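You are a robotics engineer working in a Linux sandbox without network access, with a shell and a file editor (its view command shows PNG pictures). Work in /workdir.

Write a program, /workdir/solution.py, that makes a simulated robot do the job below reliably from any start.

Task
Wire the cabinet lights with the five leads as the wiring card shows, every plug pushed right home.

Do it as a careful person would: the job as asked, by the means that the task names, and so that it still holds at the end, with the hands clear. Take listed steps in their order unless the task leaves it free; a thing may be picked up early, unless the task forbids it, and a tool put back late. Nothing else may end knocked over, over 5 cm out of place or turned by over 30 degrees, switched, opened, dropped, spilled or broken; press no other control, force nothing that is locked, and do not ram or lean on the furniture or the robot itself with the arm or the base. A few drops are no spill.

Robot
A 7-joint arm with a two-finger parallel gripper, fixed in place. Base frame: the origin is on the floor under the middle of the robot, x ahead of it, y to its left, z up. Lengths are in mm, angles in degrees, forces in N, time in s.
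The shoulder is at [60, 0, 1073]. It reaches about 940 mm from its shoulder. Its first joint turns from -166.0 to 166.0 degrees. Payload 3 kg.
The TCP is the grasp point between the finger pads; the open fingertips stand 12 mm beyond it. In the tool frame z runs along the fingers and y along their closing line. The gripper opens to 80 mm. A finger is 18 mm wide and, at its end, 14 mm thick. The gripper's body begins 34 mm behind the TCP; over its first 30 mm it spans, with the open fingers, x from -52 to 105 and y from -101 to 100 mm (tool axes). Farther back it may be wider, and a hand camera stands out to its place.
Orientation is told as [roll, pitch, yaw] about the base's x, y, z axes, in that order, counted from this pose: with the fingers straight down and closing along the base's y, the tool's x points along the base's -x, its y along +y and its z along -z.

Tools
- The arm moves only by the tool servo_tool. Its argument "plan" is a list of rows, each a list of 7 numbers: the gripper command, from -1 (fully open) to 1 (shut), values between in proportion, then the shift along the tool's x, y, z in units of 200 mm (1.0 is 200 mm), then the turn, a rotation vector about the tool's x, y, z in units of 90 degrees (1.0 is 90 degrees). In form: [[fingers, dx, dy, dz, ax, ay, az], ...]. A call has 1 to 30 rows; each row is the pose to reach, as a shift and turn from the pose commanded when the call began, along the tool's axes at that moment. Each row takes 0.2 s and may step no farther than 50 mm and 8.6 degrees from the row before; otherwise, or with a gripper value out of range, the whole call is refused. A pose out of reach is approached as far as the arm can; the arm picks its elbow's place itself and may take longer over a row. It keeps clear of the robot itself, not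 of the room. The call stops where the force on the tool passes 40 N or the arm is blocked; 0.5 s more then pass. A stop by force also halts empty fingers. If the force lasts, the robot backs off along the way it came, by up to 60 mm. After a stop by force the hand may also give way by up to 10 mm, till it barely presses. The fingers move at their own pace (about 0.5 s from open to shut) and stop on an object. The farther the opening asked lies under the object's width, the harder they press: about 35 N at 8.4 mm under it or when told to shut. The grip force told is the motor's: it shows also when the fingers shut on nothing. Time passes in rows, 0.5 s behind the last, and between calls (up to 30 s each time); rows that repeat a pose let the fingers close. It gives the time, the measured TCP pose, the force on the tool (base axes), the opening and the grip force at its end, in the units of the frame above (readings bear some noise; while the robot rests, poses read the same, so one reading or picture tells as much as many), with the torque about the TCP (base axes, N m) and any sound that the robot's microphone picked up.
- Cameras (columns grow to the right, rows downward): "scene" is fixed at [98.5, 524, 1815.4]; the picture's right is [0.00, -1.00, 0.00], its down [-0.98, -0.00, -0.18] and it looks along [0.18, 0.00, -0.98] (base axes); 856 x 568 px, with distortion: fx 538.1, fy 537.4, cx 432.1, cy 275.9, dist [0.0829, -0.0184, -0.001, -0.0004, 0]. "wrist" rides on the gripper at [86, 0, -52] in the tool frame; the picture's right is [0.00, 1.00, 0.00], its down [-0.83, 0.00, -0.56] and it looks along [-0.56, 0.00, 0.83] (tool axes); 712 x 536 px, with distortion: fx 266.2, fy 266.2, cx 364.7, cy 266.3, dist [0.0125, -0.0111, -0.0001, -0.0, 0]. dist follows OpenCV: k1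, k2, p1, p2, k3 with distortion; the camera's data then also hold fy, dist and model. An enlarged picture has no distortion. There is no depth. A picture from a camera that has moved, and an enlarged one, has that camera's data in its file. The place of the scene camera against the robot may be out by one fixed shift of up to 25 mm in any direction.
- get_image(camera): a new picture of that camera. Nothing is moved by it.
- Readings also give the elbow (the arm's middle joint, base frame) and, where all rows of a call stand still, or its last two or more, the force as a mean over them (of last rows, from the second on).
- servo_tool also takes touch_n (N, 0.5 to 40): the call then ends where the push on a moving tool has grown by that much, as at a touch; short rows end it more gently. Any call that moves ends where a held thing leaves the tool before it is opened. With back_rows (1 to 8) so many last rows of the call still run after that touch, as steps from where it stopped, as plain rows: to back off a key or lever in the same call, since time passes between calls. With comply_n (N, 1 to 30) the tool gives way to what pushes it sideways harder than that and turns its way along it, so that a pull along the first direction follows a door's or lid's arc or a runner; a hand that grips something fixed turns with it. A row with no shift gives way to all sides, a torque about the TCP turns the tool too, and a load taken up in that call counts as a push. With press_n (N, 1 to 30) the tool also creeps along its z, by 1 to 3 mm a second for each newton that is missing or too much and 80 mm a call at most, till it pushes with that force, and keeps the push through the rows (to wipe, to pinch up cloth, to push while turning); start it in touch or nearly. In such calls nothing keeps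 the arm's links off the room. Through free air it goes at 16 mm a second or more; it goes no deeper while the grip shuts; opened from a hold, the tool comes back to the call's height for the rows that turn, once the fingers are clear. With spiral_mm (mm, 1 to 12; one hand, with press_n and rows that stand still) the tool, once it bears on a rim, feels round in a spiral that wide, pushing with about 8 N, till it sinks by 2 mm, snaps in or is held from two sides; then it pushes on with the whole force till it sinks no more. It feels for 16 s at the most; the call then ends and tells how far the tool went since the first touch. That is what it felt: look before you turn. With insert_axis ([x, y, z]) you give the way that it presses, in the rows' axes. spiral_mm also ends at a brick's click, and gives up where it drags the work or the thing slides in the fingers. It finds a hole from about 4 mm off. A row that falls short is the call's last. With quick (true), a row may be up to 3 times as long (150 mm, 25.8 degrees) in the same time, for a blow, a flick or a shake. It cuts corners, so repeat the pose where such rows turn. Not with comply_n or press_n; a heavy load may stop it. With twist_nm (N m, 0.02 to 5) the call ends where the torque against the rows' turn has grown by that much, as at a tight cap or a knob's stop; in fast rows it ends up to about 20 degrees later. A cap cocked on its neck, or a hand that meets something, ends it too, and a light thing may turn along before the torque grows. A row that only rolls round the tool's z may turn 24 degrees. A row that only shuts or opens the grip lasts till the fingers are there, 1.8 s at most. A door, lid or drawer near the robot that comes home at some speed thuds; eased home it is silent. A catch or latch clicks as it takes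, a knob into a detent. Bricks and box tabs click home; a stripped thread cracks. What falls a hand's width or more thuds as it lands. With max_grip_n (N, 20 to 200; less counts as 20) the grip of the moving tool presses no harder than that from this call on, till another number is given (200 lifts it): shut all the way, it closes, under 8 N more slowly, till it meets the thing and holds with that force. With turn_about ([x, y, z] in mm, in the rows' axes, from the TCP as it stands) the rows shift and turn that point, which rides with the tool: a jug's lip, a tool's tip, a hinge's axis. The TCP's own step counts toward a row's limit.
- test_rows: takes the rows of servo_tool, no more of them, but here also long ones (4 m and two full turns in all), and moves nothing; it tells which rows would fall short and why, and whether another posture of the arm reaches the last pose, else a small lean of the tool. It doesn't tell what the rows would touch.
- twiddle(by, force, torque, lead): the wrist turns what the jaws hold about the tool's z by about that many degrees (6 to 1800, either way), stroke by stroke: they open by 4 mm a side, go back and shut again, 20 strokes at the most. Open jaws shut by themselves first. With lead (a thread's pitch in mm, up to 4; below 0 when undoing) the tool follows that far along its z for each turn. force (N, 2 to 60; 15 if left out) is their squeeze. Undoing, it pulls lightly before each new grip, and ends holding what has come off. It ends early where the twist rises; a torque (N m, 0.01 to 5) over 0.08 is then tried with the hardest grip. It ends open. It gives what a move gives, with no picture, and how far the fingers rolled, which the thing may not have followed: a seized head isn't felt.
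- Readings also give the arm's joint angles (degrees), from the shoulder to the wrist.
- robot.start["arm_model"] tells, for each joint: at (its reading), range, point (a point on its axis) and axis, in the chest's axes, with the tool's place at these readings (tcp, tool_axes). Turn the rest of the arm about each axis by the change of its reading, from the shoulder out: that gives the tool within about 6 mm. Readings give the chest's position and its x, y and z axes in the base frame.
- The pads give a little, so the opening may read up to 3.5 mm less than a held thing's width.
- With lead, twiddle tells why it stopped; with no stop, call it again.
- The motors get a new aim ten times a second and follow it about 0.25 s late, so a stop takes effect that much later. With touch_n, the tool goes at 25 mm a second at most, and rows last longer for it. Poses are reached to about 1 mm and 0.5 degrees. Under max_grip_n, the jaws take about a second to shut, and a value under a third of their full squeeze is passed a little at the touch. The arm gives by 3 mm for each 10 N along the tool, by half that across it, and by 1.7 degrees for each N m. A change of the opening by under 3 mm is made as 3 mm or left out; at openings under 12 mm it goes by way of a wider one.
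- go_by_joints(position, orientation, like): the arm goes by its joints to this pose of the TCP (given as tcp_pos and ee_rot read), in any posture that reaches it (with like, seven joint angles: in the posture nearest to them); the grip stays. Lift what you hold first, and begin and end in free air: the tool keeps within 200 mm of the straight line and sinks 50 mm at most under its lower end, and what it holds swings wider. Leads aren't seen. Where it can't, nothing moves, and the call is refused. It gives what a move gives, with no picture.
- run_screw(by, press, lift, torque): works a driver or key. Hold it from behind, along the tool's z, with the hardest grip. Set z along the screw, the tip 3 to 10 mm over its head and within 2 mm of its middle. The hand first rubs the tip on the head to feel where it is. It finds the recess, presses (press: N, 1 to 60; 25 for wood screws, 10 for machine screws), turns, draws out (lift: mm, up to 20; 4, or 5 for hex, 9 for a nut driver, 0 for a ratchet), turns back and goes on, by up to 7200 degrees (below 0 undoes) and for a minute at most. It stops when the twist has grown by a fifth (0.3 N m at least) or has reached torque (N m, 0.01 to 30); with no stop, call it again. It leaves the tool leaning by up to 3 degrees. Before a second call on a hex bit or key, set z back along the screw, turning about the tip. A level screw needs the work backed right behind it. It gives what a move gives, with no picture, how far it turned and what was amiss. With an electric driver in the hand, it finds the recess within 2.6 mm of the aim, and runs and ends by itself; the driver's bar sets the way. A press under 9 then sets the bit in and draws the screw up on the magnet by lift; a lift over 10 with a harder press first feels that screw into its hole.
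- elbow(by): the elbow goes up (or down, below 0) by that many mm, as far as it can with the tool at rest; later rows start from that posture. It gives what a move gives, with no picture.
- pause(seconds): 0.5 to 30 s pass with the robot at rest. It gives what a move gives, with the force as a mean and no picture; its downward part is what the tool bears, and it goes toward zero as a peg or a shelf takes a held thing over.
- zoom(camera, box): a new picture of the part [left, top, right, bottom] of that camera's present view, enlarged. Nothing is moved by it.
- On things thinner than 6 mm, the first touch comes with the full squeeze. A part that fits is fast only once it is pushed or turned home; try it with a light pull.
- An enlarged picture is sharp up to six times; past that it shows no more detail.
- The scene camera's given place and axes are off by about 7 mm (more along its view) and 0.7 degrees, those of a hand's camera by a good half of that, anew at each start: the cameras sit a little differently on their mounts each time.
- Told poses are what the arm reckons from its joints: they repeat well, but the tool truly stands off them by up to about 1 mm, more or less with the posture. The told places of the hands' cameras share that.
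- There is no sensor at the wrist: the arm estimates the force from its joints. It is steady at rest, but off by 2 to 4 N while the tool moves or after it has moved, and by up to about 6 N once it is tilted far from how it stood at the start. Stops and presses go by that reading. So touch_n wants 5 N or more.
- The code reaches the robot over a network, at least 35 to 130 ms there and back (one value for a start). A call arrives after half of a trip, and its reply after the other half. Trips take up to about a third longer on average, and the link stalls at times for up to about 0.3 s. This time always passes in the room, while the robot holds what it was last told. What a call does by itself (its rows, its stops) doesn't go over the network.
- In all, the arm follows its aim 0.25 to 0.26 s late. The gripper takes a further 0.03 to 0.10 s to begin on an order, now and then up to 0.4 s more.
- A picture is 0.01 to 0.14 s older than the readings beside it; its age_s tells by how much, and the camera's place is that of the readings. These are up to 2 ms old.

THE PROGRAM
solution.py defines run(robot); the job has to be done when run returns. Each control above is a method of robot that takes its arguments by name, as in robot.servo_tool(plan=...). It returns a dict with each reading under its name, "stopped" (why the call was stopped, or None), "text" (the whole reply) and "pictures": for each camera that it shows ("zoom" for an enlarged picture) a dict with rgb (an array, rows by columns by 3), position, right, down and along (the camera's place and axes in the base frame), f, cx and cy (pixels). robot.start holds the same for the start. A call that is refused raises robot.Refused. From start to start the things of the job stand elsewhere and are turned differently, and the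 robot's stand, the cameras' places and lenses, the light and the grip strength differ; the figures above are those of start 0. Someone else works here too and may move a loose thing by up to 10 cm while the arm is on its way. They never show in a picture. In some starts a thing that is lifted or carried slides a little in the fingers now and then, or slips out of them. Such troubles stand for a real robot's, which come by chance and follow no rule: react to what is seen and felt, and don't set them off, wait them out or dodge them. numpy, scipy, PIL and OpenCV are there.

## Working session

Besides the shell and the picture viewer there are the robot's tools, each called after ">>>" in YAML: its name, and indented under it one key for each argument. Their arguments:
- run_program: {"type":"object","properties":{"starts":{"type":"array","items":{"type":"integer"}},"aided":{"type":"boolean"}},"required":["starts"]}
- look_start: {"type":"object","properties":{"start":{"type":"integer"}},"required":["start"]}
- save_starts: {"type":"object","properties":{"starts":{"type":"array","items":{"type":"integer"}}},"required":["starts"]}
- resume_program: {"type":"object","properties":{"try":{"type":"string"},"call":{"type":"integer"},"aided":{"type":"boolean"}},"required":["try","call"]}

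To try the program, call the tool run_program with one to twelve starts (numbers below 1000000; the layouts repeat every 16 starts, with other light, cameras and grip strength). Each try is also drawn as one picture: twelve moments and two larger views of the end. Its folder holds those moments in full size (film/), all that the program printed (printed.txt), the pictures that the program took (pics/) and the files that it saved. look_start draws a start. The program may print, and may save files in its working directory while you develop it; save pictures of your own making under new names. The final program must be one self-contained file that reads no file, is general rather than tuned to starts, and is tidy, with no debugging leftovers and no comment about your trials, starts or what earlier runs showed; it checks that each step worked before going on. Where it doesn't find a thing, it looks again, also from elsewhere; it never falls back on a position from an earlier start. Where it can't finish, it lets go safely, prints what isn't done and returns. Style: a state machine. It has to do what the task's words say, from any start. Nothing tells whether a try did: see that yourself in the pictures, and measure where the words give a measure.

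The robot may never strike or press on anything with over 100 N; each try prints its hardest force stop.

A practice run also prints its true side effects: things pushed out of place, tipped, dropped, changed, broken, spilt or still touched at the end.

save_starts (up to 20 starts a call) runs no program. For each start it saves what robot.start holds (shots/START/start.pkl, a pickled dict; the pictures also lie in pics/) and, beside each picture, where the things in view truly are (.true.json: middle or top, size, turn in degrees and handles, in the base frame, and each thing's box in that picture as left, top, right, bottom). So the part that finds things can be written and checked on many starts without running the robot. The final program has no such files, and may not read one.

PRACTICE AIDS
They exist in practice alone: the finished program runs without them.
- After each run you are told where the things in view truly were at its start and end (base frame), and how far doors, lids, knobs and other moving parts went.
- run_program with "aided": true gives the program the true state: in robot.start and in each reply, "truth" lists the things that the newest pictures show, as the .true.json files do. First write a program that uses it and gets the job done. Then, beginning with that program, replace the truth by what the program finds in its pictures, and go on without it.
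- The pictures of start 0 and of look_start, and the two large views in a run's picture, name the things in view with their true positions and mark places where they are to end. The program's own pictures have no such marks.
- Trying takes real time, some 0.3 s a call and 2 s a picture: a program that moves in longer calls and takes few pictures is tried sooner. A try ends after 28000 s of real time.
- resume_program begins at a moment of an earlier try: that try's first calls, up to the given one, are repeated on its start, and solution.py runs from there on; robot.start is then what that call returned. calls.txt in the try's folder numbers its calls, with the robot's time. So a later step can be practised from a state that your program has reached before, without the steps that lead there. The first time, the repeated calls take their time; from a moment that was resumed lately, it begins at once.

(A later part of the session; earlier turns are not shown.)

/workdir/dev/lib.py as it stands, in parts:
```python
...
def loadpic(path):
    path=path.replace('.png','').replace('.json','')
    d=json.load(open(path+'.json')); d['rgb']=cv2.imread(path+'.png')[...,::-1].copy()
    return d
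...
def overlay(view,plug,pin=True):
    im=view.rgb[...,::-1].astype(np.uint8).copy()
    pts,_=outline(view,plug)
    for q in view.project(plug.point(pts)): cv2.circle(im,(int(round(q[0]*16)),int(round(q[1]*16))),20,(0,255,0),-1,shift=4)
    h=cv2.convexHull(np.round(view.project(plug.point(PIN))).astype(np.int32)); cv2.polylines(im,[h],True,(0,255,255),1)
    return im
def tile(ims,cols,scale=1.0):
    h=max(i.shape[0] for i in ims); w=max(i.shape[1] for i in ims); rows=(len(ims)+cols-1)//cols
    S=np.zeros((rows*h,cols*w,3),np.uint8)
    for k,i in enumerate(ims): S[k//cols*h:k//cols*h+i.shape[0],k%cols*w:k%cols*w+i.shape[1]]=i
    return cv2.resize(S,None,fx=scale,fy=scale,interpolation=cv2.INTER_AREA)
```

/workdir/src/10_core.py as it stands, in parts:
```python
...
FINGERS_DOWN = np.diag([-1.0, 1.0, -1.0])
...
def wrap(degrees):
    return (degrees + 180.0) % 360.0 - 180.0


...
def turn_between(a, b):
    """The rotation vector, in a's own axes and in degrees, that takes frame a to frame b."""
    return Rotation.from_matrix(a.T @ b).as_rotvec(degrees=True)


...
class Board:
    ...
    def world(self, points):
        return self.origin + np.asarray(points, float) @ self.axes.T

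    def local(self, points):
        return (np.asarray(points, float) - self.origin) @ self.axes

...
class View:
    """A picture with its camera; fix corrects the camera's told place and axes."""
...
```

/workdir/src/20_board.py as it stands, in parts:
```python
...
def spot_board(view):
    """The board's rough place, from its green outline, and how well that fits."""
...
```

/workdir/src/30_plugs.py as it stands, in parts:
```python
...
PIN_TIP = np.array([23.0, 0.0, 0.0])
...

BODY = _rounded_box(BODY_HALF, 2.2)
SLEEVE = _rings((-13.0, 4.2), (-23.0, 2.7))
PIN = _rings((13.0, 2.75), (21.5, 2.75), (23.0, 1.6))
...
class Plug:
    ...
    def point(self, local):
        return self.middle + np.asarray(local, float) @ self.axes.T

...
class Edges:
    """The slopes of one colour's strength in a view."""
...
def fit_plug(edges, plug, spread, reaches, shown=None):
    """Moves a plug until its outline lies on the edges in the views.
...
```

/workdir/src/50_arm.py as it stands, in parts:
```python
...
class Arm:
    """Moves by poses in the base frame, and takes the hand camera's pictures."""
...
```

```bash
cd /workdir && cat src/50_arm.py dev/exp_survey.py dev/lib.py dev/t6.py dev/t7.py
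```

```text
# ------------------------------------------------------------------------------------ the arm

class Pose:
    """A pose of the hand. yaw is not wrapped, so that it also tells which way round the wrist goes.

    With no lean the fingers point down and the camera looks along the heading yaw. lean is a
    rotation vector in the base's axes.
    """

    def __init__(self, tcp, yaw, lean=(0.0, 0.0, 0.0)):
        self.tcp, self.yaw, self.lean = np.array(tcp, float), float(yaw), np.array(lean, float)

    @classmethod
    def pitched(cls, tcp, yaw, pitch):
        return cls(tcp, yaw, pitch * level(yaw + 90.0))

    @classmethod
    def from_axes(cls, tcp, axes, near_yaw):
        swing = np.cross(-UP, axes[:, 2])
        lean = unit(swing) * math.degrees(math.atan2(np.linalg.norm(swing), -axes[2, 2]))
        yaw = heading(-(turn(lean).T @ axes)[:, 0])
        return cls(tcp, near_yaw + wrap(yaw - near_yaw), lean)

    @property
    def axes(self):
        return turn(self.lean) @ frame(self.yaw) @ FINGERS_DOWN

    def point(self, in_tool):
        return self.tcp + np.asarray(in_tool, float) @ self.axes.T

    def shifted(self, by):
        return Pose(self.tcp + by, self.yaw, self.lean)

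    def placing(self, in_tool, at):
        """The pose with these axes that brings a point of the tool to a place."""
        return self.shifted(at - self.point(in_tool))

    def toward(self, other, share, pivot):
        """A pose on the way to another, on which the tool's point pivot goes straight."""
        between = Pose(self.tcp, self.yaw + share * (other.yaw - self.yaw), self.lean + share * (other.lean - self.lean))
        return between.placing(pivot, self.point(pivot) + share * (other.point(pivot) - self.point(pivot)))


def wrist_yaw(yaw, place):
    """The one of yaw's turns that lies in the last joint's range with the hand at this place."""
    middle = heading(place - SHOULDER) + 45.0
    return middle + wrap(yaw - middle)


def opening(width):
    return 1.0 - width / 40.0


SHUT = 1.0


class Arm:
    """Moves by poses in the base frame, and takes the hand camera's pictures."""

    def __init__(self, robot):
        self.robot = robot
        self.reply = robot.start
        self.grip = opening(min(robot.start['gripper_width'], 80.0))
        self.aim = self.measured(wrist_yaw(robot.start['ee_rot'][2], np.array(robot.start['tcp_pos'])))
        self.heard = ''
        self.fix = None
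        self.lens = dict(robot.start['pictures']['wrist'])
        camera = View(self.lens)
        self.eye_in_tool = (camera.eye - self.aim.tcp) @ self.aim.axes
        self.camera_in_tool = camera.axes @ self.aim.axes

    def measured(self, near_yaw=None):
        roll, pitch, yaw = self.reply['ee_rot']
        return Pose.from_axes(self.reply['tcp_pos'], frame(yaw, pitch, roll) @ FINGERS_DOWN,
                              self.aim.yaw if near_yaw is None else near_yaw)

    @property
    def width(self):
        return self.reply['gripper_width']

    @property
    def force(self):
        return np.array(self.reply['wrist_force'], float)

    def rows(self, poses):
        axes = self.aim.axes
        return [[float(v) for v in (self.grip, *((pose.tcp - self.aim.tcp) @ axes / 200),
                                    *(turn_between(axes, pose.axes) / 90))] for pose in poses]

    def path(self, goals, step, swing, pivot):
        poses, start = [], self.aim
        for goal in goals:
            angle = abs(goal.yaw - start.yaw) + np.linalg.norm(goal.lean - start.lean)
            way = np.linalg.norm(goal.point(pivot) - start.point(pivot)) + math.radians(angle) * np.linalg.norm(pivot)
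            count = max(1, math.ceil(way / step), math.ceil(angle / swing))
            poses += [start.toward(goal, k / count, pivot) for k in range(1, count + 1)]
            start = goal
        return poses

    def move(self, *goals, grip=None, step=40.0, swing=8.0, rest=0, pivot=(0.0, 0.0, 0.0), **options):
        """Goes through the poses. False if the robot stopped on the way."""
        if grip is not None:
            self.grip = grip
        poses = self.path(goals or [self.aim], step, swing, np.array(pivot))
        poses += poses[-1:] * rest
        self.heard = ''
        while poses:
            count = 1
            while count < min(30, len(poses)) and abs(poses[count].yaw - self.aim.yaw) < 150:
                count += 1
            part, poses = poses[:count], poses[count:]
            self.reply = self.robot.servo_tool(plan=self.rows(part), **options)
            self.heard += str(self.reply.get('heard') or '')
            if self.reply['stopped']:
                here = self.measured(min(part, key=lambda pose: np.linalg.norm(pose.tcp - self.reply['tcp_pos'])).yaw)
                fine = self.path(part, 0.2 if step < 5 else 2.0, 1.0, np.zeros(3))
                self.aim = min([self.aim] + fine, key=lambda pose: self.gap(pose, here))
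                return False
            self.aim = part[-1]
        return True

    @staticmethod
    def gap(a, b):
        """How far two poses are apart, a degree counted as 1.5 mm."""
        return math.hypot(np.linalg.norm(a.tcp - b.tcp), 1.5 * np.linalg.norm(turn_between(a.axes, b.axes)))

    def travel(self, *goals, **options):
        """Moves through free air and checks by the readings that the hand arrived."""
        for _ in range(2):
            went = self.move(*goals, **options)
            here = self.measured()
            if went and self.gap(here, goals[-1]) < 2.2:
                return True
            if not went:
                return False
            self.aim, goals = here, goals[-1:]
        return self.gap(here, goals[-1]) < 4.0

    def in_reach(self, *goals):
        poses = self.path(goals, 150.0, 40.0, np.zeros(3))[-30:]
        return 'every row is in reach' in self.robot.test_rows(plan=self.rows(poses))['text']

    def eye_at(self, eye, yaw, pitch):
        """The hand's pose that puts its camera there."""
        return Pose.pitched(eye, wrist_yaw(yaw, eye), pitch).placing(self.eye_in_tool, eye)

    def camera(self):
        """The hand camera as it stands now, without a new picture."""
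        here = self.measured()
        right, down, along = self.camera_in_tool @ here.axes.T
        return View(dict(self.lens, position=here.point(self.eye_in_tool), right=right, down=down, along=along), self.fix)

    def look(self, points):
        """An enlarged picture of the part of the hand camera's view that holds these points."""
        rows, cols = self.lens['rgb'].shape[:2]
        pixels = np.clip(self.camera().project(points), 0, [cols, rows])
        low, high = pixels.min(0), pixels.max(0)
        half = np.minimum(np.maximum((high - low) / 2, [cols / 12, rows / 12]), [cols / 2, rows / 2])
        middle = np.clip((low + high) / 2, half, [cols, rows] - half)
        box = [int(round(v)) for v in (*(middle - half), *(middle + half))]
        return View(self.robot.zoom(camera='wrist', box=box)['pictures']['zoom'], self.fix)


import pickle, time
def calibrate(robot, arm):
    rough, score = spot_board(View(robot.start['pictures']['scene']))
    row = lambda b, lo, hi, m: b.world(box_corners(((lo, 0, -m), (hi, 0, m))))
    arm.travel(arm.eye_at(rough.world([272, -230, 250]), rough.yaw, 0), rest=1)
    first = arm.look(row(rough, -100, 645, 70))
    board = match_sockets(first, rough)
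    print('rough', rough.origin.round(), rough.yaw, 'first', board.origin.round(1), round(board.yaw, 2))
    pictures = [first.picture]
    for x, side, dip, pitch in ((60, 0, 28, -22), (80, -38, 42, -5), (250, 38, 42, -5), (270, 0, 50, 12), (460, -38, 42, -5), (460, 0, 28, -22), (400, 38, 42, -5)):
        middle = board.world([x, 0, 0])
        pose = arm.eye_at(middle - 190 * frame(board.yaw + side, dip)[:, 0], board.yaw + side, pitch)
        ok = arm.travel(pose, rest=1)
        print(ok, arm.reply['joint angles'])
        pictures.append(arm.look(row(board, max(x - 100, -25), min(x + 100, 570), 30)).picture)
    t = time.time()
    board, arm.fix, miss = adjust(pictures, board)
    print('board', board.origin.round(1), round(board.yaw, 2), arm.fix.round(2), round(miss, 2), round(time.time() - t, 1))
    return board

def run(robot):
    t0 = time.time()
    arm = Arm(robot)
    board = calibrate(robot, arm)
    ok = arm.travel(arm.eye_at(board.world([290, -170, 440]), board.yaw, 18), rest=1)
    print(ok, arm.reply['joint angles'])
    views = [arm.look(board.world(box_corners(((a, -330, TABLE_Z), (b, 70, TABLE_Z))))) for a, b in ((-250, 300), (280, 830))]
    truth = robot.get_image(camera='wrist').get('truth')
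    pickle.dump(dict(origin=board.origin, yaw=board.yaw, fix=arm.fix, pics=[v.picture for v in views], truth=truth), open('survey.pkl', 'wb'))
    print('real', time.time() - t0)
import sys, json, glob, pickle, os, time
exec(''.join(open(f).read() for f in sorted(glob.glob('/workdir/src/[1-8]*.py'))))
def loadpic(path):
    path=path.replace('.png','').replace('.json','')
    d=json.load(open(path+'.json')); d['rgb']=cv2.imread(path+'.png')[...,::-1].copy()
    return d
def draw(chart,leads,strays=(),base=None):
    im=np.clip(chart.view.rgb if base is None else base,0,255).astype(np.uint8)[...,::-1].copy()
    cols=[(0,255,0),(0,200,255),(255,0,255),(255,255,0),(0,0,255),(255,128,0)]
    for k,l in enumerate(leads):
        c=cols[k%6]
        if l.cable is not None: cv2.polylines(im,[np.round(chart.view.project(l.cable)).astype(np.int32)],False,c,1)
        for p in l.plugs:
            a,b=np.round(chart.view.project(p.point([[0,0,0],[30,0,0]]))).astype(int)
            cv2.arrowedLine(im,tuple(a),tuple(b),c,1,tipLength=0.25)
        if l.cable is not None: cv2.putText(im,'%d/%d'%(l.cost,3*len(l.cable)),tuple(np.round(chart.view.project(l.cable[len(l.cable)//2])).astype(int)),0,0.4,c,1)
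    for p in strays:
        a,b=np.round(chart.view.project(p.point([[0,0,0],[30,0,0]]))).astype(int)
        cv2.arrowedLine(im,tuple(a),tuple(b),(0,0,0),2,tipLength=0.25)
    return im
def overlay(view,plug,pin=True):
    im=view.rgb[...,::-1].astype(np.uint8).copy()
    pts,_=outline(view,plug)
    for q in view.project(plug.point(pts)): cv2.circle(im,(int(round(q[0]*16)),int(round(q[1]*16))),20,(0,255,0),-1,shift=4)
    h=cv2.convexHull(np.round(view.project(plug.point(PIN))).astype(np.int32)); cv2.polylines(im,[h],True,(0,255,255),1)
    return im
def tile(ims,cols,scale=1.0):
    h=max(i.shape[0] for i in ims); w=max(i.shape[1] for i in ims); rows=(len(ims)+cols-1)//cols
    S=np.zeros((rows*h,cols*w,3),np.uint8)
    for k,i in enumerate(ims): S[k//cols*h:k//cols*h+i.shape[0],k%cols*w:k%cols*w+i.shape[1]]=i
    return cv2.resize(S,None,fx=scale,fy=scale,interpolation=cv2.INTER_AREA)
from lib import *
ims=[]
for d in sorted(glob.glob('/workdir/runs/008*')):
    s=pickle.load(open(d+'/survey.pkl','rb')); b=Board(s['origin'],s['yaw'])
    t=time.time(); ch=Map([View(p,s['fix']) for p in s['pics']],b,(-250,-310),(800,80),1.0); t1=time.time()
    leads,strays=find_leads(ch,[],[]); print(t1-t,time.time()-t1)
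    T=s['truth']; T=T['things'] if isinstance(T,dict) else T
    T=[x for x in T if 'plug' in x['name']]
    for l in leads:
        o=[]
        for p in l.plugs:
            x=min(T,key=lambda x:np.linalg.norm(p.middle-x['centre'])); o.append(((p.middle-x['centre']).round(1)[:2].tolist(),round(wrap(p.yaw-x['yaw']-90)),round(p.score,2)))
        print(l.colour,round(l.cost,1),3*len(l.cable),o)
    ims.append(draw(ch,leads,strays))
ims[-1]=draw(ch,leads,strays,255*np.dstack([ch.leads['white']+ch.leads['red'],ch.leads['white'],ch.leads['white']+ch.leads['blue']]))
cv2.imwrite('a.png',np.vstack(ims))
from lib import *
import lib
x=np.load('x0.npy'); fix=np.r_[x[4:7],np.degrees(x[7:10])]
V=[View(loadpic(p),fix) for p in sorted(glob.glob('/workdir/runs/006_start0/pics/*zoom.png'))[:6]]
p0=Plug('red',[103,691,747],frame(-34))
ims=[];P=[]
for v in V:
    p=fit_plug([Edges(v,'red',p0.middle)],p0,[3,3,3,10,10,10],[3,3,2,1.5,1,1,.7]); P.append(p)
    print((p.middle-p0.middle).round(2),turn_between(p0.axes,p.axes).round(1),round(p.score,2)); ims.append(overlay(v,p))
cv2.imwrite('a.png',tile(ims,3,.85))
# dims
E=[Edges(v,'red',p0.middle) for v in V]
def sc(d):
    lib.BODY=lib._rounded_box(np.array([d[0],7,7]),d[1]); lib.SLEEVE=lib._rings((-d[0],d[2]),(-d[3],d[4]))
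    r=[]
    for e,p in zip(E,P):
        p=fit_plug([e],p,[3,3,3,10,10,10],[.7,.7]); pts,n=outline(e.view,p); m,c=e.find(e.view.project(p.point(pts)),n,.7); r.append(np.minimum(abs(m[c>.8]),.4))
    return np.concatenate(r).mean()
d=np.array([13,2.2,4.2,23,2.7])
for it in range(2):
  for k in range(5):
    o=np.array([-.6,-.3,-.15,0,.15,.3,.6]); s=[sc(d+np.eye(5)[k]*t) for t in o]; d[k]+=o[np.argmin(s)]; print(d,min(s))
```

View /workdir/start0/pics/000_scene.png

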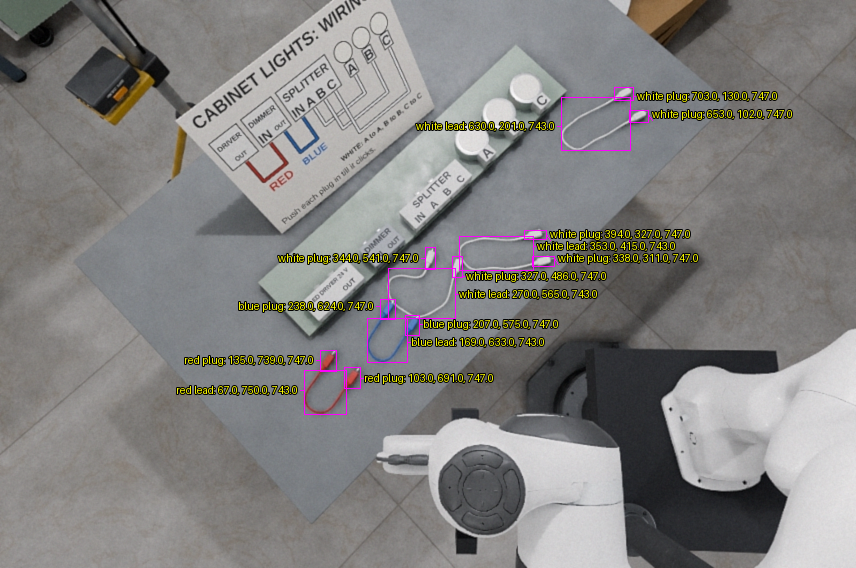

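```bash
cd /workdir && sed -i 's/BODY = _rounded_box(BODY_HALF, 2.2)/BODY = _rounded_box(BODY_HALF, 3.0)/; s/SLEEVE = _rings((-13.0, 4.2)/SLEEVE = _rings((-13.0, 4.5)/' src/30_plugs.py && cd dev && python t6.py && cp a.png b.png && sed -i 's/d=np.array(\[13,2.2,4.2,23,2.7\])/d=np.array([13,3.0,4.5,23,2.7])/' t7.py && python t7.py; head -c 2500 ../shots/0/pics/000_scene.true.json
```

```text
0.2517573833465576 2.9699254035949707
red 3.6 165 [([0.3, 0.7], 1, 0.82), ([0.8, 0.1], 1, 0.81)]
blue 3.5 174 [([1.0, -1.0], -1, 0.84), ([1.9, -0.7], 3, 0.83)]
white 4.5 315 [([2.7, -1.0], 2, 0.89), ([2.9, -0.5], 2, 0.86)]
white 4.4 312 [([1.3, -0.1], 2, 0.83), ([2.8, -0.6], 1, 0.79)]
white 21.0 321 [([2.8, -0.1], 2, 0.71), ([3.7, -1.1], 2, 0.6)]
0.1838369369506836 2.9260363578796387
red 3.7 168 [([0.1, 1.5], 3, 0.88), ([-0.3, 1.9], 3, 0.86)]
blue 3.6 171 [([-1.1, 2.4], -1, 0.81), ([-0.7, 1.8], 0, 0.8)]
white 4.6 315 [([-0.0, 2.1], 0, 0.91), ([1.0, 0.9], 0, 0.77)]
white 4.9 312 [([0.3, 1.2], 1, 0.87), ([0.5, 2.6], 1, 0.85)]
white 8.9 318 [([1.4, 2.4], 2, 0.85), ([0.8, 1.8], 2, 0.85)]
0.17249774932861328 3.1812376976013184
red 3.6 168 [([0.3, -0.7], 1, 0.87), ([-0.3, -0.3], 1, 0.85)]
blue 3.7 171 [([-0.1, -1.3], -1, 0.81), ([-0.7, -1.6], -1, 0.78)]
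white 4.3 315 [([1.6, -1.9], 1, 0.93), ([1.1, -1.0], 1, 0.91)]
white 4.1 318 [([1.7, -1.4], -2, 0.92), ([1.7, -2.4], -2, 0.92)]
white 11.2 309 [([0.7, -0.8], 0, 0.9), ([0.4, 0.7], 0, 0.9)]
0.21339726448059082 3.6052448749542236
red 3.6 165 [([1.3, 1.5], 0, 0.84), ([1.4, 1.9], 0, 0.81)]
blue 3.6 174 [([0.1, 1.6], -2, 0.84), ([0.7, 1.5], 2, 0.83)]
white 4.5 318 [([2.4, 2.3], 2, 0.9), ([2.0, 1.2], -2, 0.88)]
white 4.2 324 [([2.0, 1.1], -2, 0.87), ([2.3, 1.8], -2, 0.87)]
white 4.5 312 [([1.6, 1.8], 2, 0.87), ([2.1, 1.8], 2, 0.87)]
[ 0.63 -0.22 -0.6 ] [-0.7 -0.2  0.2] 1.0
[ 1.45 -0.18 -0.11] [-0.6 -0.5 -0.2] 1.0
[ 1.77 -0.01 -0.18] [-1.5 -0.5 -0.7] 1.0
[ 2.44 -0.71  0.33] [-0.4  1.2  0.6] 1.0
[ 0.96 -0.6   0.57] [-0.5 -1.  -0.4] 0.95
[ 0.67 -0.7  -0.09] [-0.3  0.9  0.3] 0.94
[13.   3.   4.5 23.   2.7] 0.02699199999999999
[13.   3.   4.5 23.   2.7] 0.02699199999999999
[13.   3.   4.5 23.   2.7] 0.02699199999999999
[13.    3.    4.5  23.15  2.7 ] 0.026863057324840754
[13.    3.    4.5  23.15  2.85] 0.025681576144834923
[13.    3.    4.5  23.15  2.85] 0.025681576144834923
[13.    2.85  4.5  23.15  2.85] 0.025039745627980912
[13.    2.85  4.5  23.15  2.85] 0.025039745627980912
[13.    2.85  4.5  23.15  2.85] 0.025039745627980912
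[13.    2.85  4.5  23.15  2.85] 0.025039745627980912
{"time_s": 0.0, "things": [{"name": "red lead", "centre": [67.0, 750.0, 743.0], "corners": [[37.0, 746.0, 742.0], [86.0, 702.0, 747.0], [118.0, 751.0, 747.0], [59.0, 781.0, 742.0]], "top_z": 747.0, "box": [304, 370, 346, 414]}, {"name": "red plug", "centre": [135.0, 739.0, 747.0], "size": [14.0, 14.0, 46.0], "yaw": -124.0, "tilt": 90, "foot_top_z": [740.0, 754.0], "box": [320, 350, 336, 371]}, {"name": "red plug", "centre": [103.0, 691.0, 747.0], "size": [14.0, 14.0, 46.0], "yaw": -124.0, "tilt": 90, "foot_top_z": [740.0, 754.0], "box": [344, 367, 360, 388]}, {"name": "blue lead", "centre": [169.0, 633.0, 743.0], "corners": [[136.0, 627.0, 742.0], [190.0, 586.0, 747.0], [221.0, 635.0, 747.0], [161.0, 663.0, 742.0]], "top_z": 747.0, "box": [367, 318, 407, 362]}, {"name": "blue plug", "centre": [238.0, 624.0, 747.0], "size": [14.0, 14.0, 46.0], "yaw": -122.0, "tilt": 90, "foot_top_z": [740.0, 754.0], "box": [380, 299, 395, 319]}, {"name": "blue plug", "centre": [207.0, 575.0, 747.0], "size": [14.0, 14.0, 46.0], "yaw": -122.0, "tilt": 90, "foot_top_z": [740.0, 754.0], "box": [405, 315, 419, 335]}, {"name": "white lead", "centre": [270.0, 565.0, 743.0], "corners": [[231.0, 539.0, 742.0], [307.0, 492.0, 747.0], [303.0, 616.0, 742.0], [261.0, 621.0, 742.0]], "top_z": 747.0, "box": [388, 268, 455, 318]}, {"name": "white plug", "centre": [344.0, 541.0, 747.0], "size": [14.0, 14.0, 46.0], "yaw": -108.0, "tilt": 90, "foot_top_z": [740.0, 754.0], "box": [425, 247, 435, 269]}, {"name": "white plug", "centre": [327.0, 486.0, 747.0], "size": [14.0, 14.0, 46.0], "yaw": -108.0, "tilt": 90, "foot_top_z": [740.0, 754.0], "box": [452, 256, 462, 277]}, {"name": "white lead", "centre": [353.0, 415.0, 743.0], "corners": [[332.0, 331.0, 747.0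], [388.0, 347.0, 747.0], [371.0, 474.0, 742.0], [326.0, 463.0, 742.0]], "top_z": 747.0, "box": [459, 236, 533, 270]}, {"name": "white plug", "centre": [394.0, 327.0, 747.0], "size": [14.0, 14.0, 46.0], "yaw": -164.0, "tilt": 90, "foot_top_z": [740.0, 754.0], "box": [524, 230, 546, 239]}, {"name": "white plug", "centre": [338.0, 311.0, 747.0], "size": [14.0, 14.0, 46.0], "yaw": -164.0, "tilt": 90, "foot_top_z": [740.0, 754.0], "box": [532, 256, 554, 266]}, {"name": "white lead", "centre": [630.0, 201.0, 743.0], "corners": [[643.0, 120.0, 747.0], [693.0, 148.0, 747.0], [616.0, 262.0, 742.0], [583.0, 238.0, 742.0]], "top_z": 747.0, "box": [561, 97, 630, 150]}, {"name": "white plug", "centre": [703.0, 130.0, 747.0], "size": [14.0, 14.0, 46.0], 
```

```bash
cd /workdir && sed -i 's/BODY = _rounded_box(BODY_HALF, 3.0)/BODY = _rounded_box(BODY_HALF, 2.9)/; s/(-23.0, 2.7))/(-23.0, 2.85))/' src/30_plugs.py && cd dev && cat ../runs/004_start0/pics/007_zoom.json; echo; ls ../runs/004_start0 ../runs/004_start0/pics; cat ../runs/004_start0/calls.txt | cut -c1-200 | head -30; cat > t8.py <<'E'
from lib import *
x=np.load('x0.npy'); fix=np.r_[x[4:7],np.degrees(x[7:10])]
st=pickle.load(open('/workdir/shots/0/start.pkl','rb'))
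class R: start=st
arm=Arm(R)
ims=[]
for f in ['004_start0/pics/007','004_start0/pics/009','004_start0/pics/012','004_start0/pics/015','005_start0/pics/005','005_start0/pics/058']:
    pic=loadpic('/workdir/runs/'+f+'_zoom'); raw=View(pic); v=View(pic,fix)
    axes=raw.axes.T@arm.camera_in_tool
    tcp=raw.eye-axes@arm.eye_in_tool
    best=None
    p0=Plug('red',tcp+axes@[0,0,8],axes@FINGERS_DOWN)
    shown=lambda pts: abs(((pts-tcp)@axes)[:,0])>10.5
    p=fit_plug([Edges(v,'red',tcp)],p0,[3,1,3,6,8,3],[4,3,3,2,1.5,1,1,.7],shown)
    print(tcp.round(1),((p.middle-tcp)@axes).round(2),turn_between(p0.axes,p.axes).round(1),round(p.score,2),((p.point(PIN_TIP)-tcp)@axes).round(2))
    ims.append(overlay(v,p))
cv2.imwrite('a.png',tile(ims,3,.85))
E
python t8.py
```

```text
{"position": [63.9, 787.2, 805.2], "right": [0.5619, 0.8271, -0.0019], "down": [0.6845, -0.4638, 0.5625], "along": [0.4644, -0.3173, -0.8268], "f": 1581.0, "cx": 354.3, "cy": -315.7, "age_s": 0.104}
../runs/004_start0:
calls.txt
film
film.png
pics
printed.txt
solution.py

../runs/004_start0/pics:
000_scene.json
000_scene.png
000_wrist.json
000_wrist.png
004_zoom.json
004_zoom.png
007_zoom.json
007_zoom.png
009_zoom.json
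009_zoom.png
011_wrist.json
011_wrist.png
012_zoom.json
012_zoom.png
015_zoom.json
015_zoom.png
019_zoom.json
019_zoom.png
023_zoom.json
023_zoom.png
027_zoom.json
027_zoom.png
031_scene.json
031_scene.png
1 2.4 s servo_tool
2 3.6 s servo_tool
3 4.6 s servo_tool
4 4.7 s zoom
5 6.2 s servo_tool
6 6.3 s zoom
7 7.5 s servo_tool
8 7.6 s zoom
9 10.2 s servo_tool
10 10.3 s get_image
11 10.4 s zoom
12 11.4 s servo_tool
13 11.5 s zoom
14 12.7 s servo_tool
15 13.9 s servo_tool
16 15.0 s servo_tool
17 15.2 s zoom
18 16.4 s servo_tool
19 17.6 s servo_tool
20 17.6 s zoom
21 18.9 s servo_tool
22 20.1 s servo_tool
23 21.2 s servo_tool
24 21.3 s zoom
25 22.5 s servo_tool
26 23.7 s servo_tool
27 23.8 s get_image
[134.8 739.9 753.3] [-1.93  0.39  5.87] [-1.1  2.8  1.4] 0.92 [-24.89   0.93   7.  ]
[134.9 739.9 798.6] [-2.1   0.4   5.92] [-1.2  3.   1.4] 0.99 [-25.06   0.94   7.12]
[231.  647.7 798.2] [-1.33 -0.02  7.49] [ 0.2  8.5 -0.2] 0.45 [-24.07  -0.08  10.88]
[250.7 667.6 779.6] [-1.51  0.06  7.26] [0.2 7.6 0.1] 0.56 [-24.31   0.11  10.28]
[135.4 739.9 757.3] [-1.13 -0.01  9.03] [-0.2  2.   0.3] 0.93 [-24.11   0.13   9.83]
[251.5 668.3 780.1] [-1.29 -0.18  8.93] [ 0.6  2.9 -0.3] 1.0 [-24.25  -0.29  10.11]
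```

View /workdir/dev/a.png

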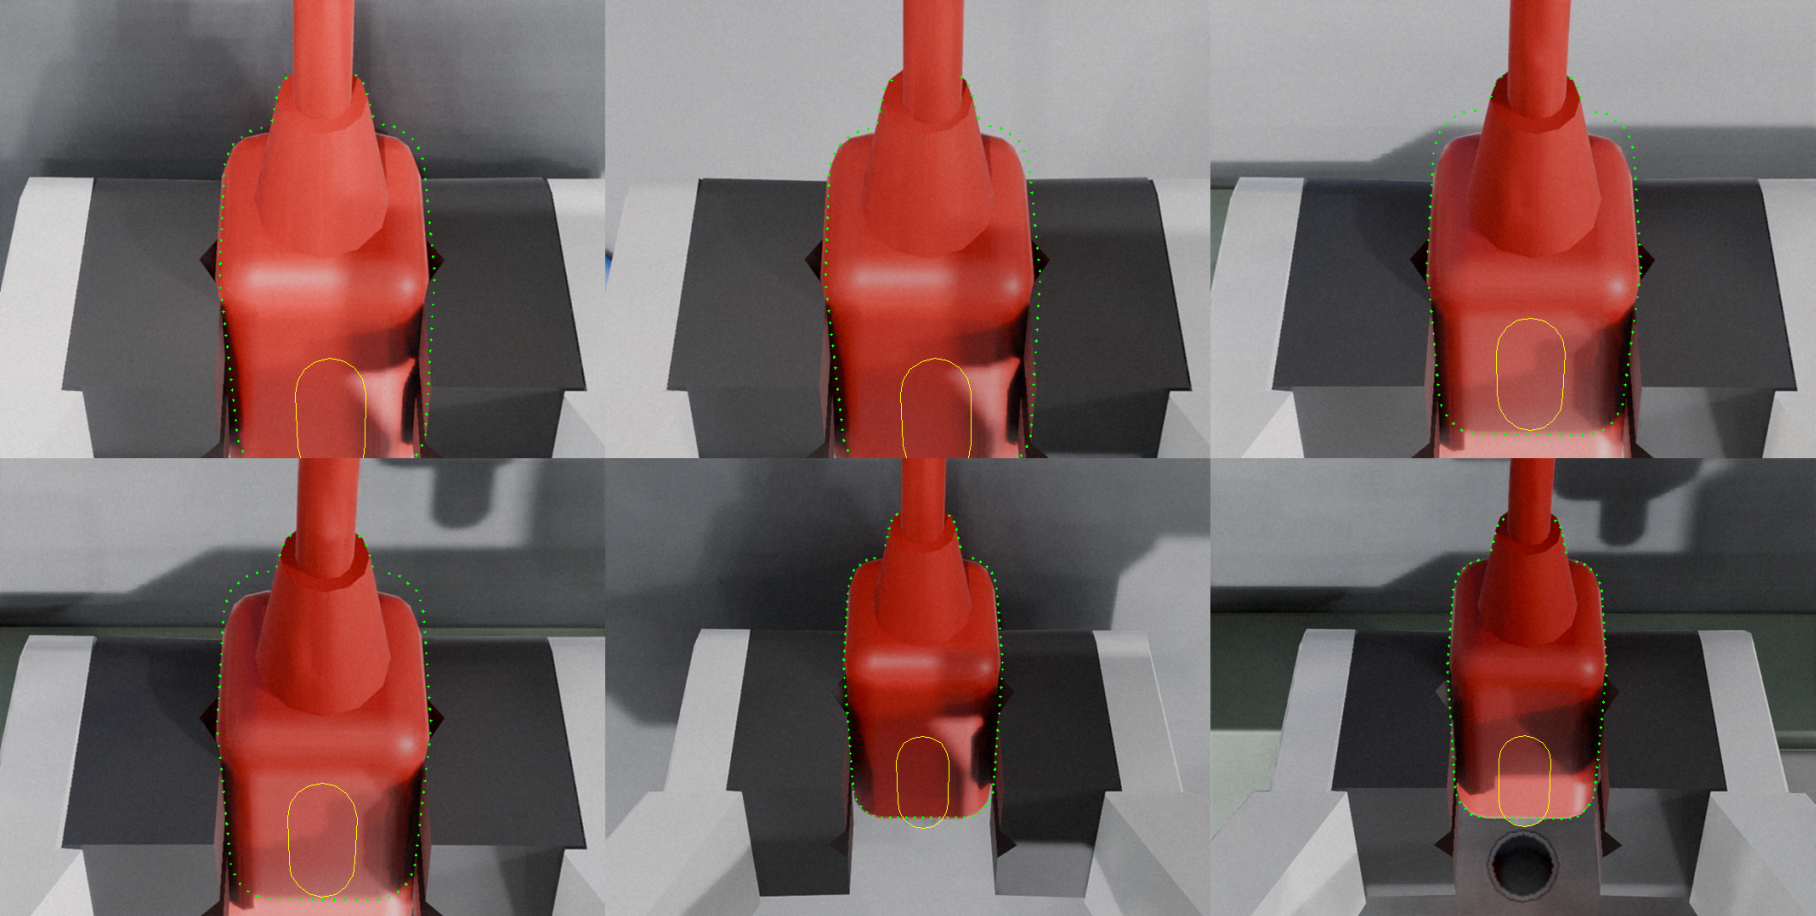

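```bash
cd /workdir/dev && python - <<'E'
from lib import *
for s in range(16):
    T=json.load(open(f'/workdir/shots/{s}/pics/000_scene.true.json'))['things']
    if s==0: print([ (t['name'],t.get('centre')) for t in T if 'plug' not in t['name'] and 'lead' not in t['name']])
    st=pickle.load(open(f'/workdir/shots/{s}/start.pkl','rb'))
    b,sc=spot_board(View(st['pictures']['scene']))
    P=[t for t in T if 'plug' in t['name']]
    r=lambda p: round(np.hypot(p[0]-60,p[1]))
    print(s,'sock r',r(b.world([0,-13,0])),r(b.world([545,-13,0])),'|',' '.join('%s(%d,%d)%+d r%d'%(t['name'][0],*b.local(t['centre'])[:2],wrap(t['yaw']+90+45),r(t['centre'])) for t in P))
print(st['arm_model'])
E
```

```text
[]
0 sock r 691 644 | r(-139,-44)+11 r743 r(-128,-100)+11 r692 b(14,-52)+13 r649 b(27,-109)+13 r593 w(148,-36)+27 r611 w(174,-87)+27 r555 w(334,-152)-29 r467 w(306,-203)-29 r417 w(692,-73)-16 r656 w(677,-128)-16 r602
1 sock r 641 652 | r(-162,-92)-3 r659 r(-166,-150)-3 r618 b(20,-115)-32 r539 b(-9,-164)-32 r511 w(203,-92)+19 r509 w(223,-146)+19 r453 w(335,-55)-6 r548 w(328,-113)-6 r490 w(611,-92)-33 r617 w(579,-141)-33 r558
2 sock r 696 635 | r(-122,-28)-4 r753 r(-126,-86)-3 r711 b(44,-28)-24 r662 b(21,-81)-24 r627 w(182,-22)+15 r617 w(196,-78)+15 r559 w(420,-120)+7 r501 w(426,-178)+7 r446 w(624,-47)-29 r633 w(595,-97)-29 r575
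3 sock r 620 662 | r(-77,-177)+9 r512 r(-66,-234)+10 r460 b(-1,-93)-10 r546 b(-11,-151)-10 r500 w(191,-88)-6 r505 w(184,-145)-6 r448 w(397,-67)-17 r553 w(380,-122)-17 r495 w(665,-15)+38 r726 w(701,-61)+38 r714
4 sock r 799 707 | r(-98,-141)+6 r752 r(-92,-199)+6 r706 b(148,-151)+23 r608 b(172,-204)+23 r550 w(271,-91)-13 r627 w(258,-146)-13 r576 w(396,-158)+30 r546 w(425,-209)+30 r496 w(732,40)-20 r816 w(712,-13)-20 r758
5 sock r 760 696 | r(-107,-76)+9 r766 r(-98,-133)+9 r715 b(99,-156)+8 r588 b(107,-214)+8 r532 w(157,-28)+12 r685 w(169,-86)+12 r627 w(353,-106)+39 r577 w(389,-151)+39 r533 w(726,-6)-33 r770 w(694,-55)-33 r712
6 sock r 663 688 | r(-125,-85)+20 r657 r(-105,-139)+20 r601 b(94,-117)+0 r534 b(95,-175)+0 r478 w(213,-72)-14 r559 w(199,-129)-14 r503 w(327,-115)+18 r522 w(346,-170)+18 r471 w(657,-127)+12 r653 w(669,-183)+12 r619
7 sock r 561 567 | r(-76,-68)+14 r556 r(-61,-124)+14 r503 b(126,-140)+5 r392 b(131,-198)+5 r336 w(218,-15)-26 r494 w(193,-67)-26 r445 w(457,-71)-20 r475 w(438,-127)-20 r417 w(609,-117)+32 r519 w(640,-168)+32 r505
8 sock r 692 691 | r(-109,-136)-4 r640 r(-114,-194)-4 r597 b(129,-145)+2 r523 b(131,-203)+2 r467 w(216,-90)-6 r561 w(210,-148)-6 r504 w(417,-93)+32 r573 w(448,-143)+32 r534 w(652,9)+32 r759 w(682,-39)+32 r734
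9 sock r 718 698 | r(-68,-176)+2 r611 r(-66,-235)+2 r564 b(153,-154)-4 r531 b(150,-212)-4 r477 w(216,-76)+1 r595 w(217,-134)+1 r538 w(458,-102)+29 r586 w(486,-152)+29 r547 w(723,33)-33 r818 w(691,-15)-33 r760
10 sock r 696 751 | r(-166,-20)-20 r754 r(-185,-74)-20 r717 b(49,-155)+8 r546 b(56,-213)+8 r488 w(141,-35)-14 r647 w(127,-92)-14 r592 w(368,-83)-34 r620 w(336,-131)-34 r566 w(550,-28)+10 r740 w(560,-86)+10 r695
11 sock r 647 593 | r(-123,-124)+32 r636 r(-92,-172)+32 r580 b(128,-115)+23 r496 b(151,-168)+23 r438 w(206,-38)+0 r543 w(206,-97)+0 r486 w(419,-63)+13 r511 w(433,-120)+13 r458 w(580,-121)+30 r510 w(609,-171)+30 r482
12 sock r 645 641 | r(-50,-157)+8 r547 r(-42,-215)+8 r496 b(3,-42)-6 r617 b(-2,-99)-6 r569 w(206,-58)+23 r541 w(230,-111)+23 r486 w(397,-69)-29 r539 w(369,-120)-29 r483 w(529,-130)-26 r529 w(503,-182)-26 r471
13 sock r 764 756 | r(-107,-54)-20 r774 r(-126,-108)-20 r738 b(10,-28)+27 r746 b(36,-80)+27 r688 w(187,-26)+21 r702 w(208,-80)+21 r646 w(413,-85)-28 r650 w(386,-136)-28 r595 w(670,61)-21 r874 w(650,7)-21 r817
14 sock r 666 665 | r(-110,-131)+20 r621 r(-91,-185)+20 r567 b(-9,-82)-15 r607 b(-23,-139)-14 r565 w(226,-110)+3 r511 w(228,-168)+3 r454 w(423,-129)-11 r513 w(412,-186)-11 r455 w(543,-143)-36 r548 w(508,-190)-36 r490
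15 sock r 637 642 | r(-71,-157)+17 r550 r(-54,-214)+17 r496 b(103,-71)-4 r545 b(99,-129)-4 r492 w(240,-60)+7 r532 w(247,-118)+7 r473 w(388,-178)-8 r431 w(379,-235)-8 r374 w(528,-176)+13 r491 w(541,-233)+13 r452
{'at': [69.88, -19.2, 1.38, 145.22, 0.56, 53.98, 70.84], 'range': [[-164.0, 164.0], [-99.0, 99.0], [-164.0, 164.0], [6.0, 174.0], [-164.0, 164.0], [-33.0, 179.0], [-209.0, 119.0]], 'point': [[60.0, 0.0, 0.0], [60.0, 0.0, 0.0], [24.3, -97.6, 298.4], [49.2, -23.8, 325.5], [166.2, 315.7, 166.5], [166.2, 315.7, 166.5], [195.0, 398.9, 59.5]], 'axis': [[0.0, 0.0, 1.0], [-0.939, 0.3439, 0.0], [-0.1131, -0.3089, 0.9444], [-0.9466, 0.3225, -0.0079], [0.2652, 0.7641, -0.588], [-0.9447, 0.3279, 0.0], [0.0, 0.0, -1.0]], 'slides': [False, False, False, False, False, False, False], 'tcp': [195.0, 398.9, -40.5], 'tool_axes': [[-1.0, -0.0003, 0.0], [-0.0003, 1.0, 0.0], [0.0, 0.0, -1.0]]}
```

```bash
cd /workdir && cat runs/005_start0/printed.txt | cut -c1-220 | tail -32; sed -n 1,200p runs/006_start0/printed.txt | cut -c1-260 | tail -24; grep -n "stopped\|heard" runs/00[56]_start0/solution.py | head
```

```text
  back None 29.7 [  0.2 -32.    8.2] [0.0, -0.1, 45.1] F [-0.1 -0.3  0.5] 12.9 {}
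try 2.5 0 stopped in row 8: the force on the tool changed by as much as was asked; the commanded pose now lies on the row's line, as far along as the tool got 32.8 [  0.6 -21.9  10.4] [0.2, 0.0, 45.3] F [-2.1  0.3 -0.3] 
  back None 33.8 [  4.7 -32.5   9.6] [0.1, 0.0, 45.2] F [-0.1  0.6  0.3] 12.9 {}
try -2.5 0 stopped in row 8: the force on the tool changed by as much as was asked; the commanded pose now lies on the row's line, as far along as the tool got 36.8 [  0.3 -22.1  10.1] [0.0, 0.0, 45.0] F [2.1 1.  0.2] 12
  back None 37.8 [ -3.2 -32.8   8.6] [0.0, 0.0, 45.1] F [-0.3  0.3  0.4] 12.9 {}
try 0 2.5 stopped in row 7: the force on the tool changed by as much as was asked; the commanded pose now lies on the row's line, as far along as the tool got 40.6 [  0.3 -25.2  11. ] [-0.1, 0.2, 45.0] F [ 1.5 -1.1 -0.4]
  back None 41.5 [ -0.7 -31.2  13.6] [-0.1, -0.5, 45.5] F [ 0.   0.  -1.1] 12.9 {}
try 0 -2.5 stopped in row 7: the force on the tool changed by as much as was asked; the commanded pose now lies on the row's line, as far along as the tool got 44.3 [ -0.7 -25.1   8.4] [-0.2, -0.3, 45.4] F [-0.3 -0.8  0.
  back None 45.3 [ -0.6 -31.7   7.3] [0.2, 0.1, 45.4] F [-0.1  0.6 -0.6] 12.9 {}
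try 3.5 0 stopped in row 8: the force on the tool changed by as much as was asked; the commanded pose now lies on the row's line, as far along as the tool got 48.3 [  0.8 -21.9  10.7] [0.4, 0.0, 45.8] F [-2.2  0.6  2. ] 
  back None 49.3 [  6.3 -33.2   9.5] [-0.2, -0.2, 44.6] F [0.4 0.4 0.9] 12.9 {}
try -3.5 0 stopped in row 8: the force on the tool changed by as much as was asked; the commanded pose now lies on the row's line, as far along as the tool got 52.2 [  0.1 -24.1  10.5] [-0.3, -0.1, 44.4] F [2.6 1.3 2.9] 
  back None 53.2 [ -4.8 -32.4   8.5] [0.1, 0.2, 45.5] F [ 0.9 -0.8  0.4] 12.9 {}
try 0 3.5 stopped in row 7: the force on the tool changed by as much as was asked; the commanded pose now lies on the row's line, as far along as the tool got 55.9 [  0.4 -24.7  10.8] [0.0, 0.3, 45.3] F [ 2.8 -1.3 -0.8] 
  back None 56.9 [ -1.7 -31.   14.6] [0.1, 0.2, 45.5] F [ 0.5 -0.6 -0.2] 12.9 {}
try 0 -3.5 stopped in row 7: the force on the tool changed by as much as was asked; the commanded pose now lies on the row's line, as far along as the tool got 59.6 [ -1.5 -25.3   6.7] [0.0, 0.5, 45.5] F [-0.  -0.6 -0.5]
  back None 60.6 [  0.2 -31.5   7.4] [0.0, -0.4, 45.0] F [-0.6  0.4  0.2] 12.9 {}
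clock: 64.5
tcp_pos: [262.3, 679.9, 783.4]
ee_rot: [-0.3, 0.2, 45.1]
wrist_force: [-13.3, -23.9, 6.5]
moment: [0.03, -0.33, -0.01]
gripper_width: 12.9
finger_force: 35.0
joint angles: [67.2, 51.1, 7.6, 85.1, -8.7, 44.7, 33.1]
elbow: [165.0, 278.0, 1208.0]
joints allow a turn about the tool's z of: [110.0, -260.0]
chest position: [-0.2, -0.5, 1073.0]
chest axes: [[1.0, 0.0, 0.0003], [0.0, 1.0, 0.0006], [-0.0003, -0.0006, 1.0]]
heard: snap
home None 64.5 [  0.2 -16.1  10.4] [-0.3, 0.2, 45.1] F [  7.4 -26.3   6.5] 12.9 {'heard': 'snap'}
open None 66.3 [  0.2 -15.8  10.1] [-0.3, 0.2, 45.1] F [ 0.5 -0.9  1.1] 28.0 {}
[115.6, 703.2, 840.2] [-1.7, 30.9, 49.7] [73.8, 79.6, 29.1, 24.6, -12.4, 105.0, 36.1] None
[90.0, 671.8, 841.1] [-1.3, -3.1, 50.7] [67.9, 40.3, 22.5, 98.9, -25.2, 43.9, 53.0] None
[53.9, 627.8, 848.0] [-1.6, -28.3, 51.9] [90.0, 28.5, 0.0, 118.4, -59.8, 21.4, 93.0] None
[90.4, 669.5, 841.3] [2.9, -1.5, -39.2] [106.1, 39.5, -20.2, 99.9, 14.5, 42.0, 118.8] None
[88.3, 672.1, 841.4] [-3.3, -1.0, 95.0] [85.8, 37.8, 2.6, 99.4, -7.1, 41.6, -1.9] None
[87.2, 672.0, 840.9] [-3.1, 1.6, 140.9] [79.0, 38.3, 10.2, 99.4, -14.1, 42.0, -43.6] None
[199.3, 568.6, 916.3] [-0.9, -28.3, 40.4] [117.5, 18.3, -41.3, 132.9, -29.1, 13.0, 67.0] None
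[257.3, 589.8, 951.0] [-2.4, -2.4, 70.2] [85.0, 19.8, -13.8, 111.8, 3.0, 46.7, -0.1] None
[229.6, 622.4, 950.3] [0.8, -3.4, 9.8] [95.4, 24.6, -22.0, 106.0, 8.3, 49.1, 60.2] None
[286.5, 642.0, 959.0] [-0.7, 21.5, 39.7] [75.3, 44.2, -11.6, 67.6, 16.6, 89.1, 22.5] None
[340.5, 399.7, 920.1] [-0.9, -28.4, 40.4] [87.1, 2.7, -40.1, 148.7, -66.6, 2.8, 73.3] None
[398.6, 421.1, 954.4] [-2.7, -2.4, 70.1] [84.1, 7.6, -32.7, 130.1, 3.6, 40.4, -20.9] None
[371.3, 453.8, 953.3] [1.0, -3.5, 10.1] [89.2, 9.5, -33.5, 128.2, 5.2, 40.9, 42.1] None
[428.6, 474.0, 962.2] [-0.9, 21.8, 39.7] [74.2, 31.3, -28.3, 92.0, 16.1, 82.6, 1.6] None
[482.2, 230.5, 923.3] [-1.0, -28.4, 40.4] [70.7, 1.7, -32.3, 149.9, 68.9, 0.8, -70.2] None
[540.0, 252.9, 957.8] [-2.3, -2.4, 70.1] [72.7, 8.9, -45.2, 129.5, 9.4, 41.2, -48.9] None
[513.1, 285.5, 957.1] [0.9, -3.1, 10.2] [79.7, 7.9, -47.6, 131.0, 8.3, 40.8, 16.2] None
[569.7, 305.3, 965.1] [-0.9, 21.6, 39.7] [64.5, 32.7, -39.5, 94.1, 14.4, 81.6, -18.7] None
{'stopped': None, 'text': 'every row is in reach', 'every row is in reach': ''}
{'stopped': None, 'text': 'every row is in reach', 'every row is in reach': ''}
{'stopped': None, 'text': 'every row is in reach', 'every row is in reach': ''}
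runs/005_start0/solution.py:61:            if r['stopped']:
runs/005_start0/solution.py:79:        print(tag, r['stopped'], r['clock'], (B @ (r['tcp_pos'] - S)).round(1), r['ee_rot'], 'F', (B @ r['wrist_force']).round(1), r['gripper_width'], {k: v for k, v in r.items() if k not in known})
runs/006_start0/solution.py:61:            if r['stopped']:
runs/006_start0/solution.py:79:        print(r['tcp_pos'], r['ee_rot'], r['joint angles'], r['stopped'])
```

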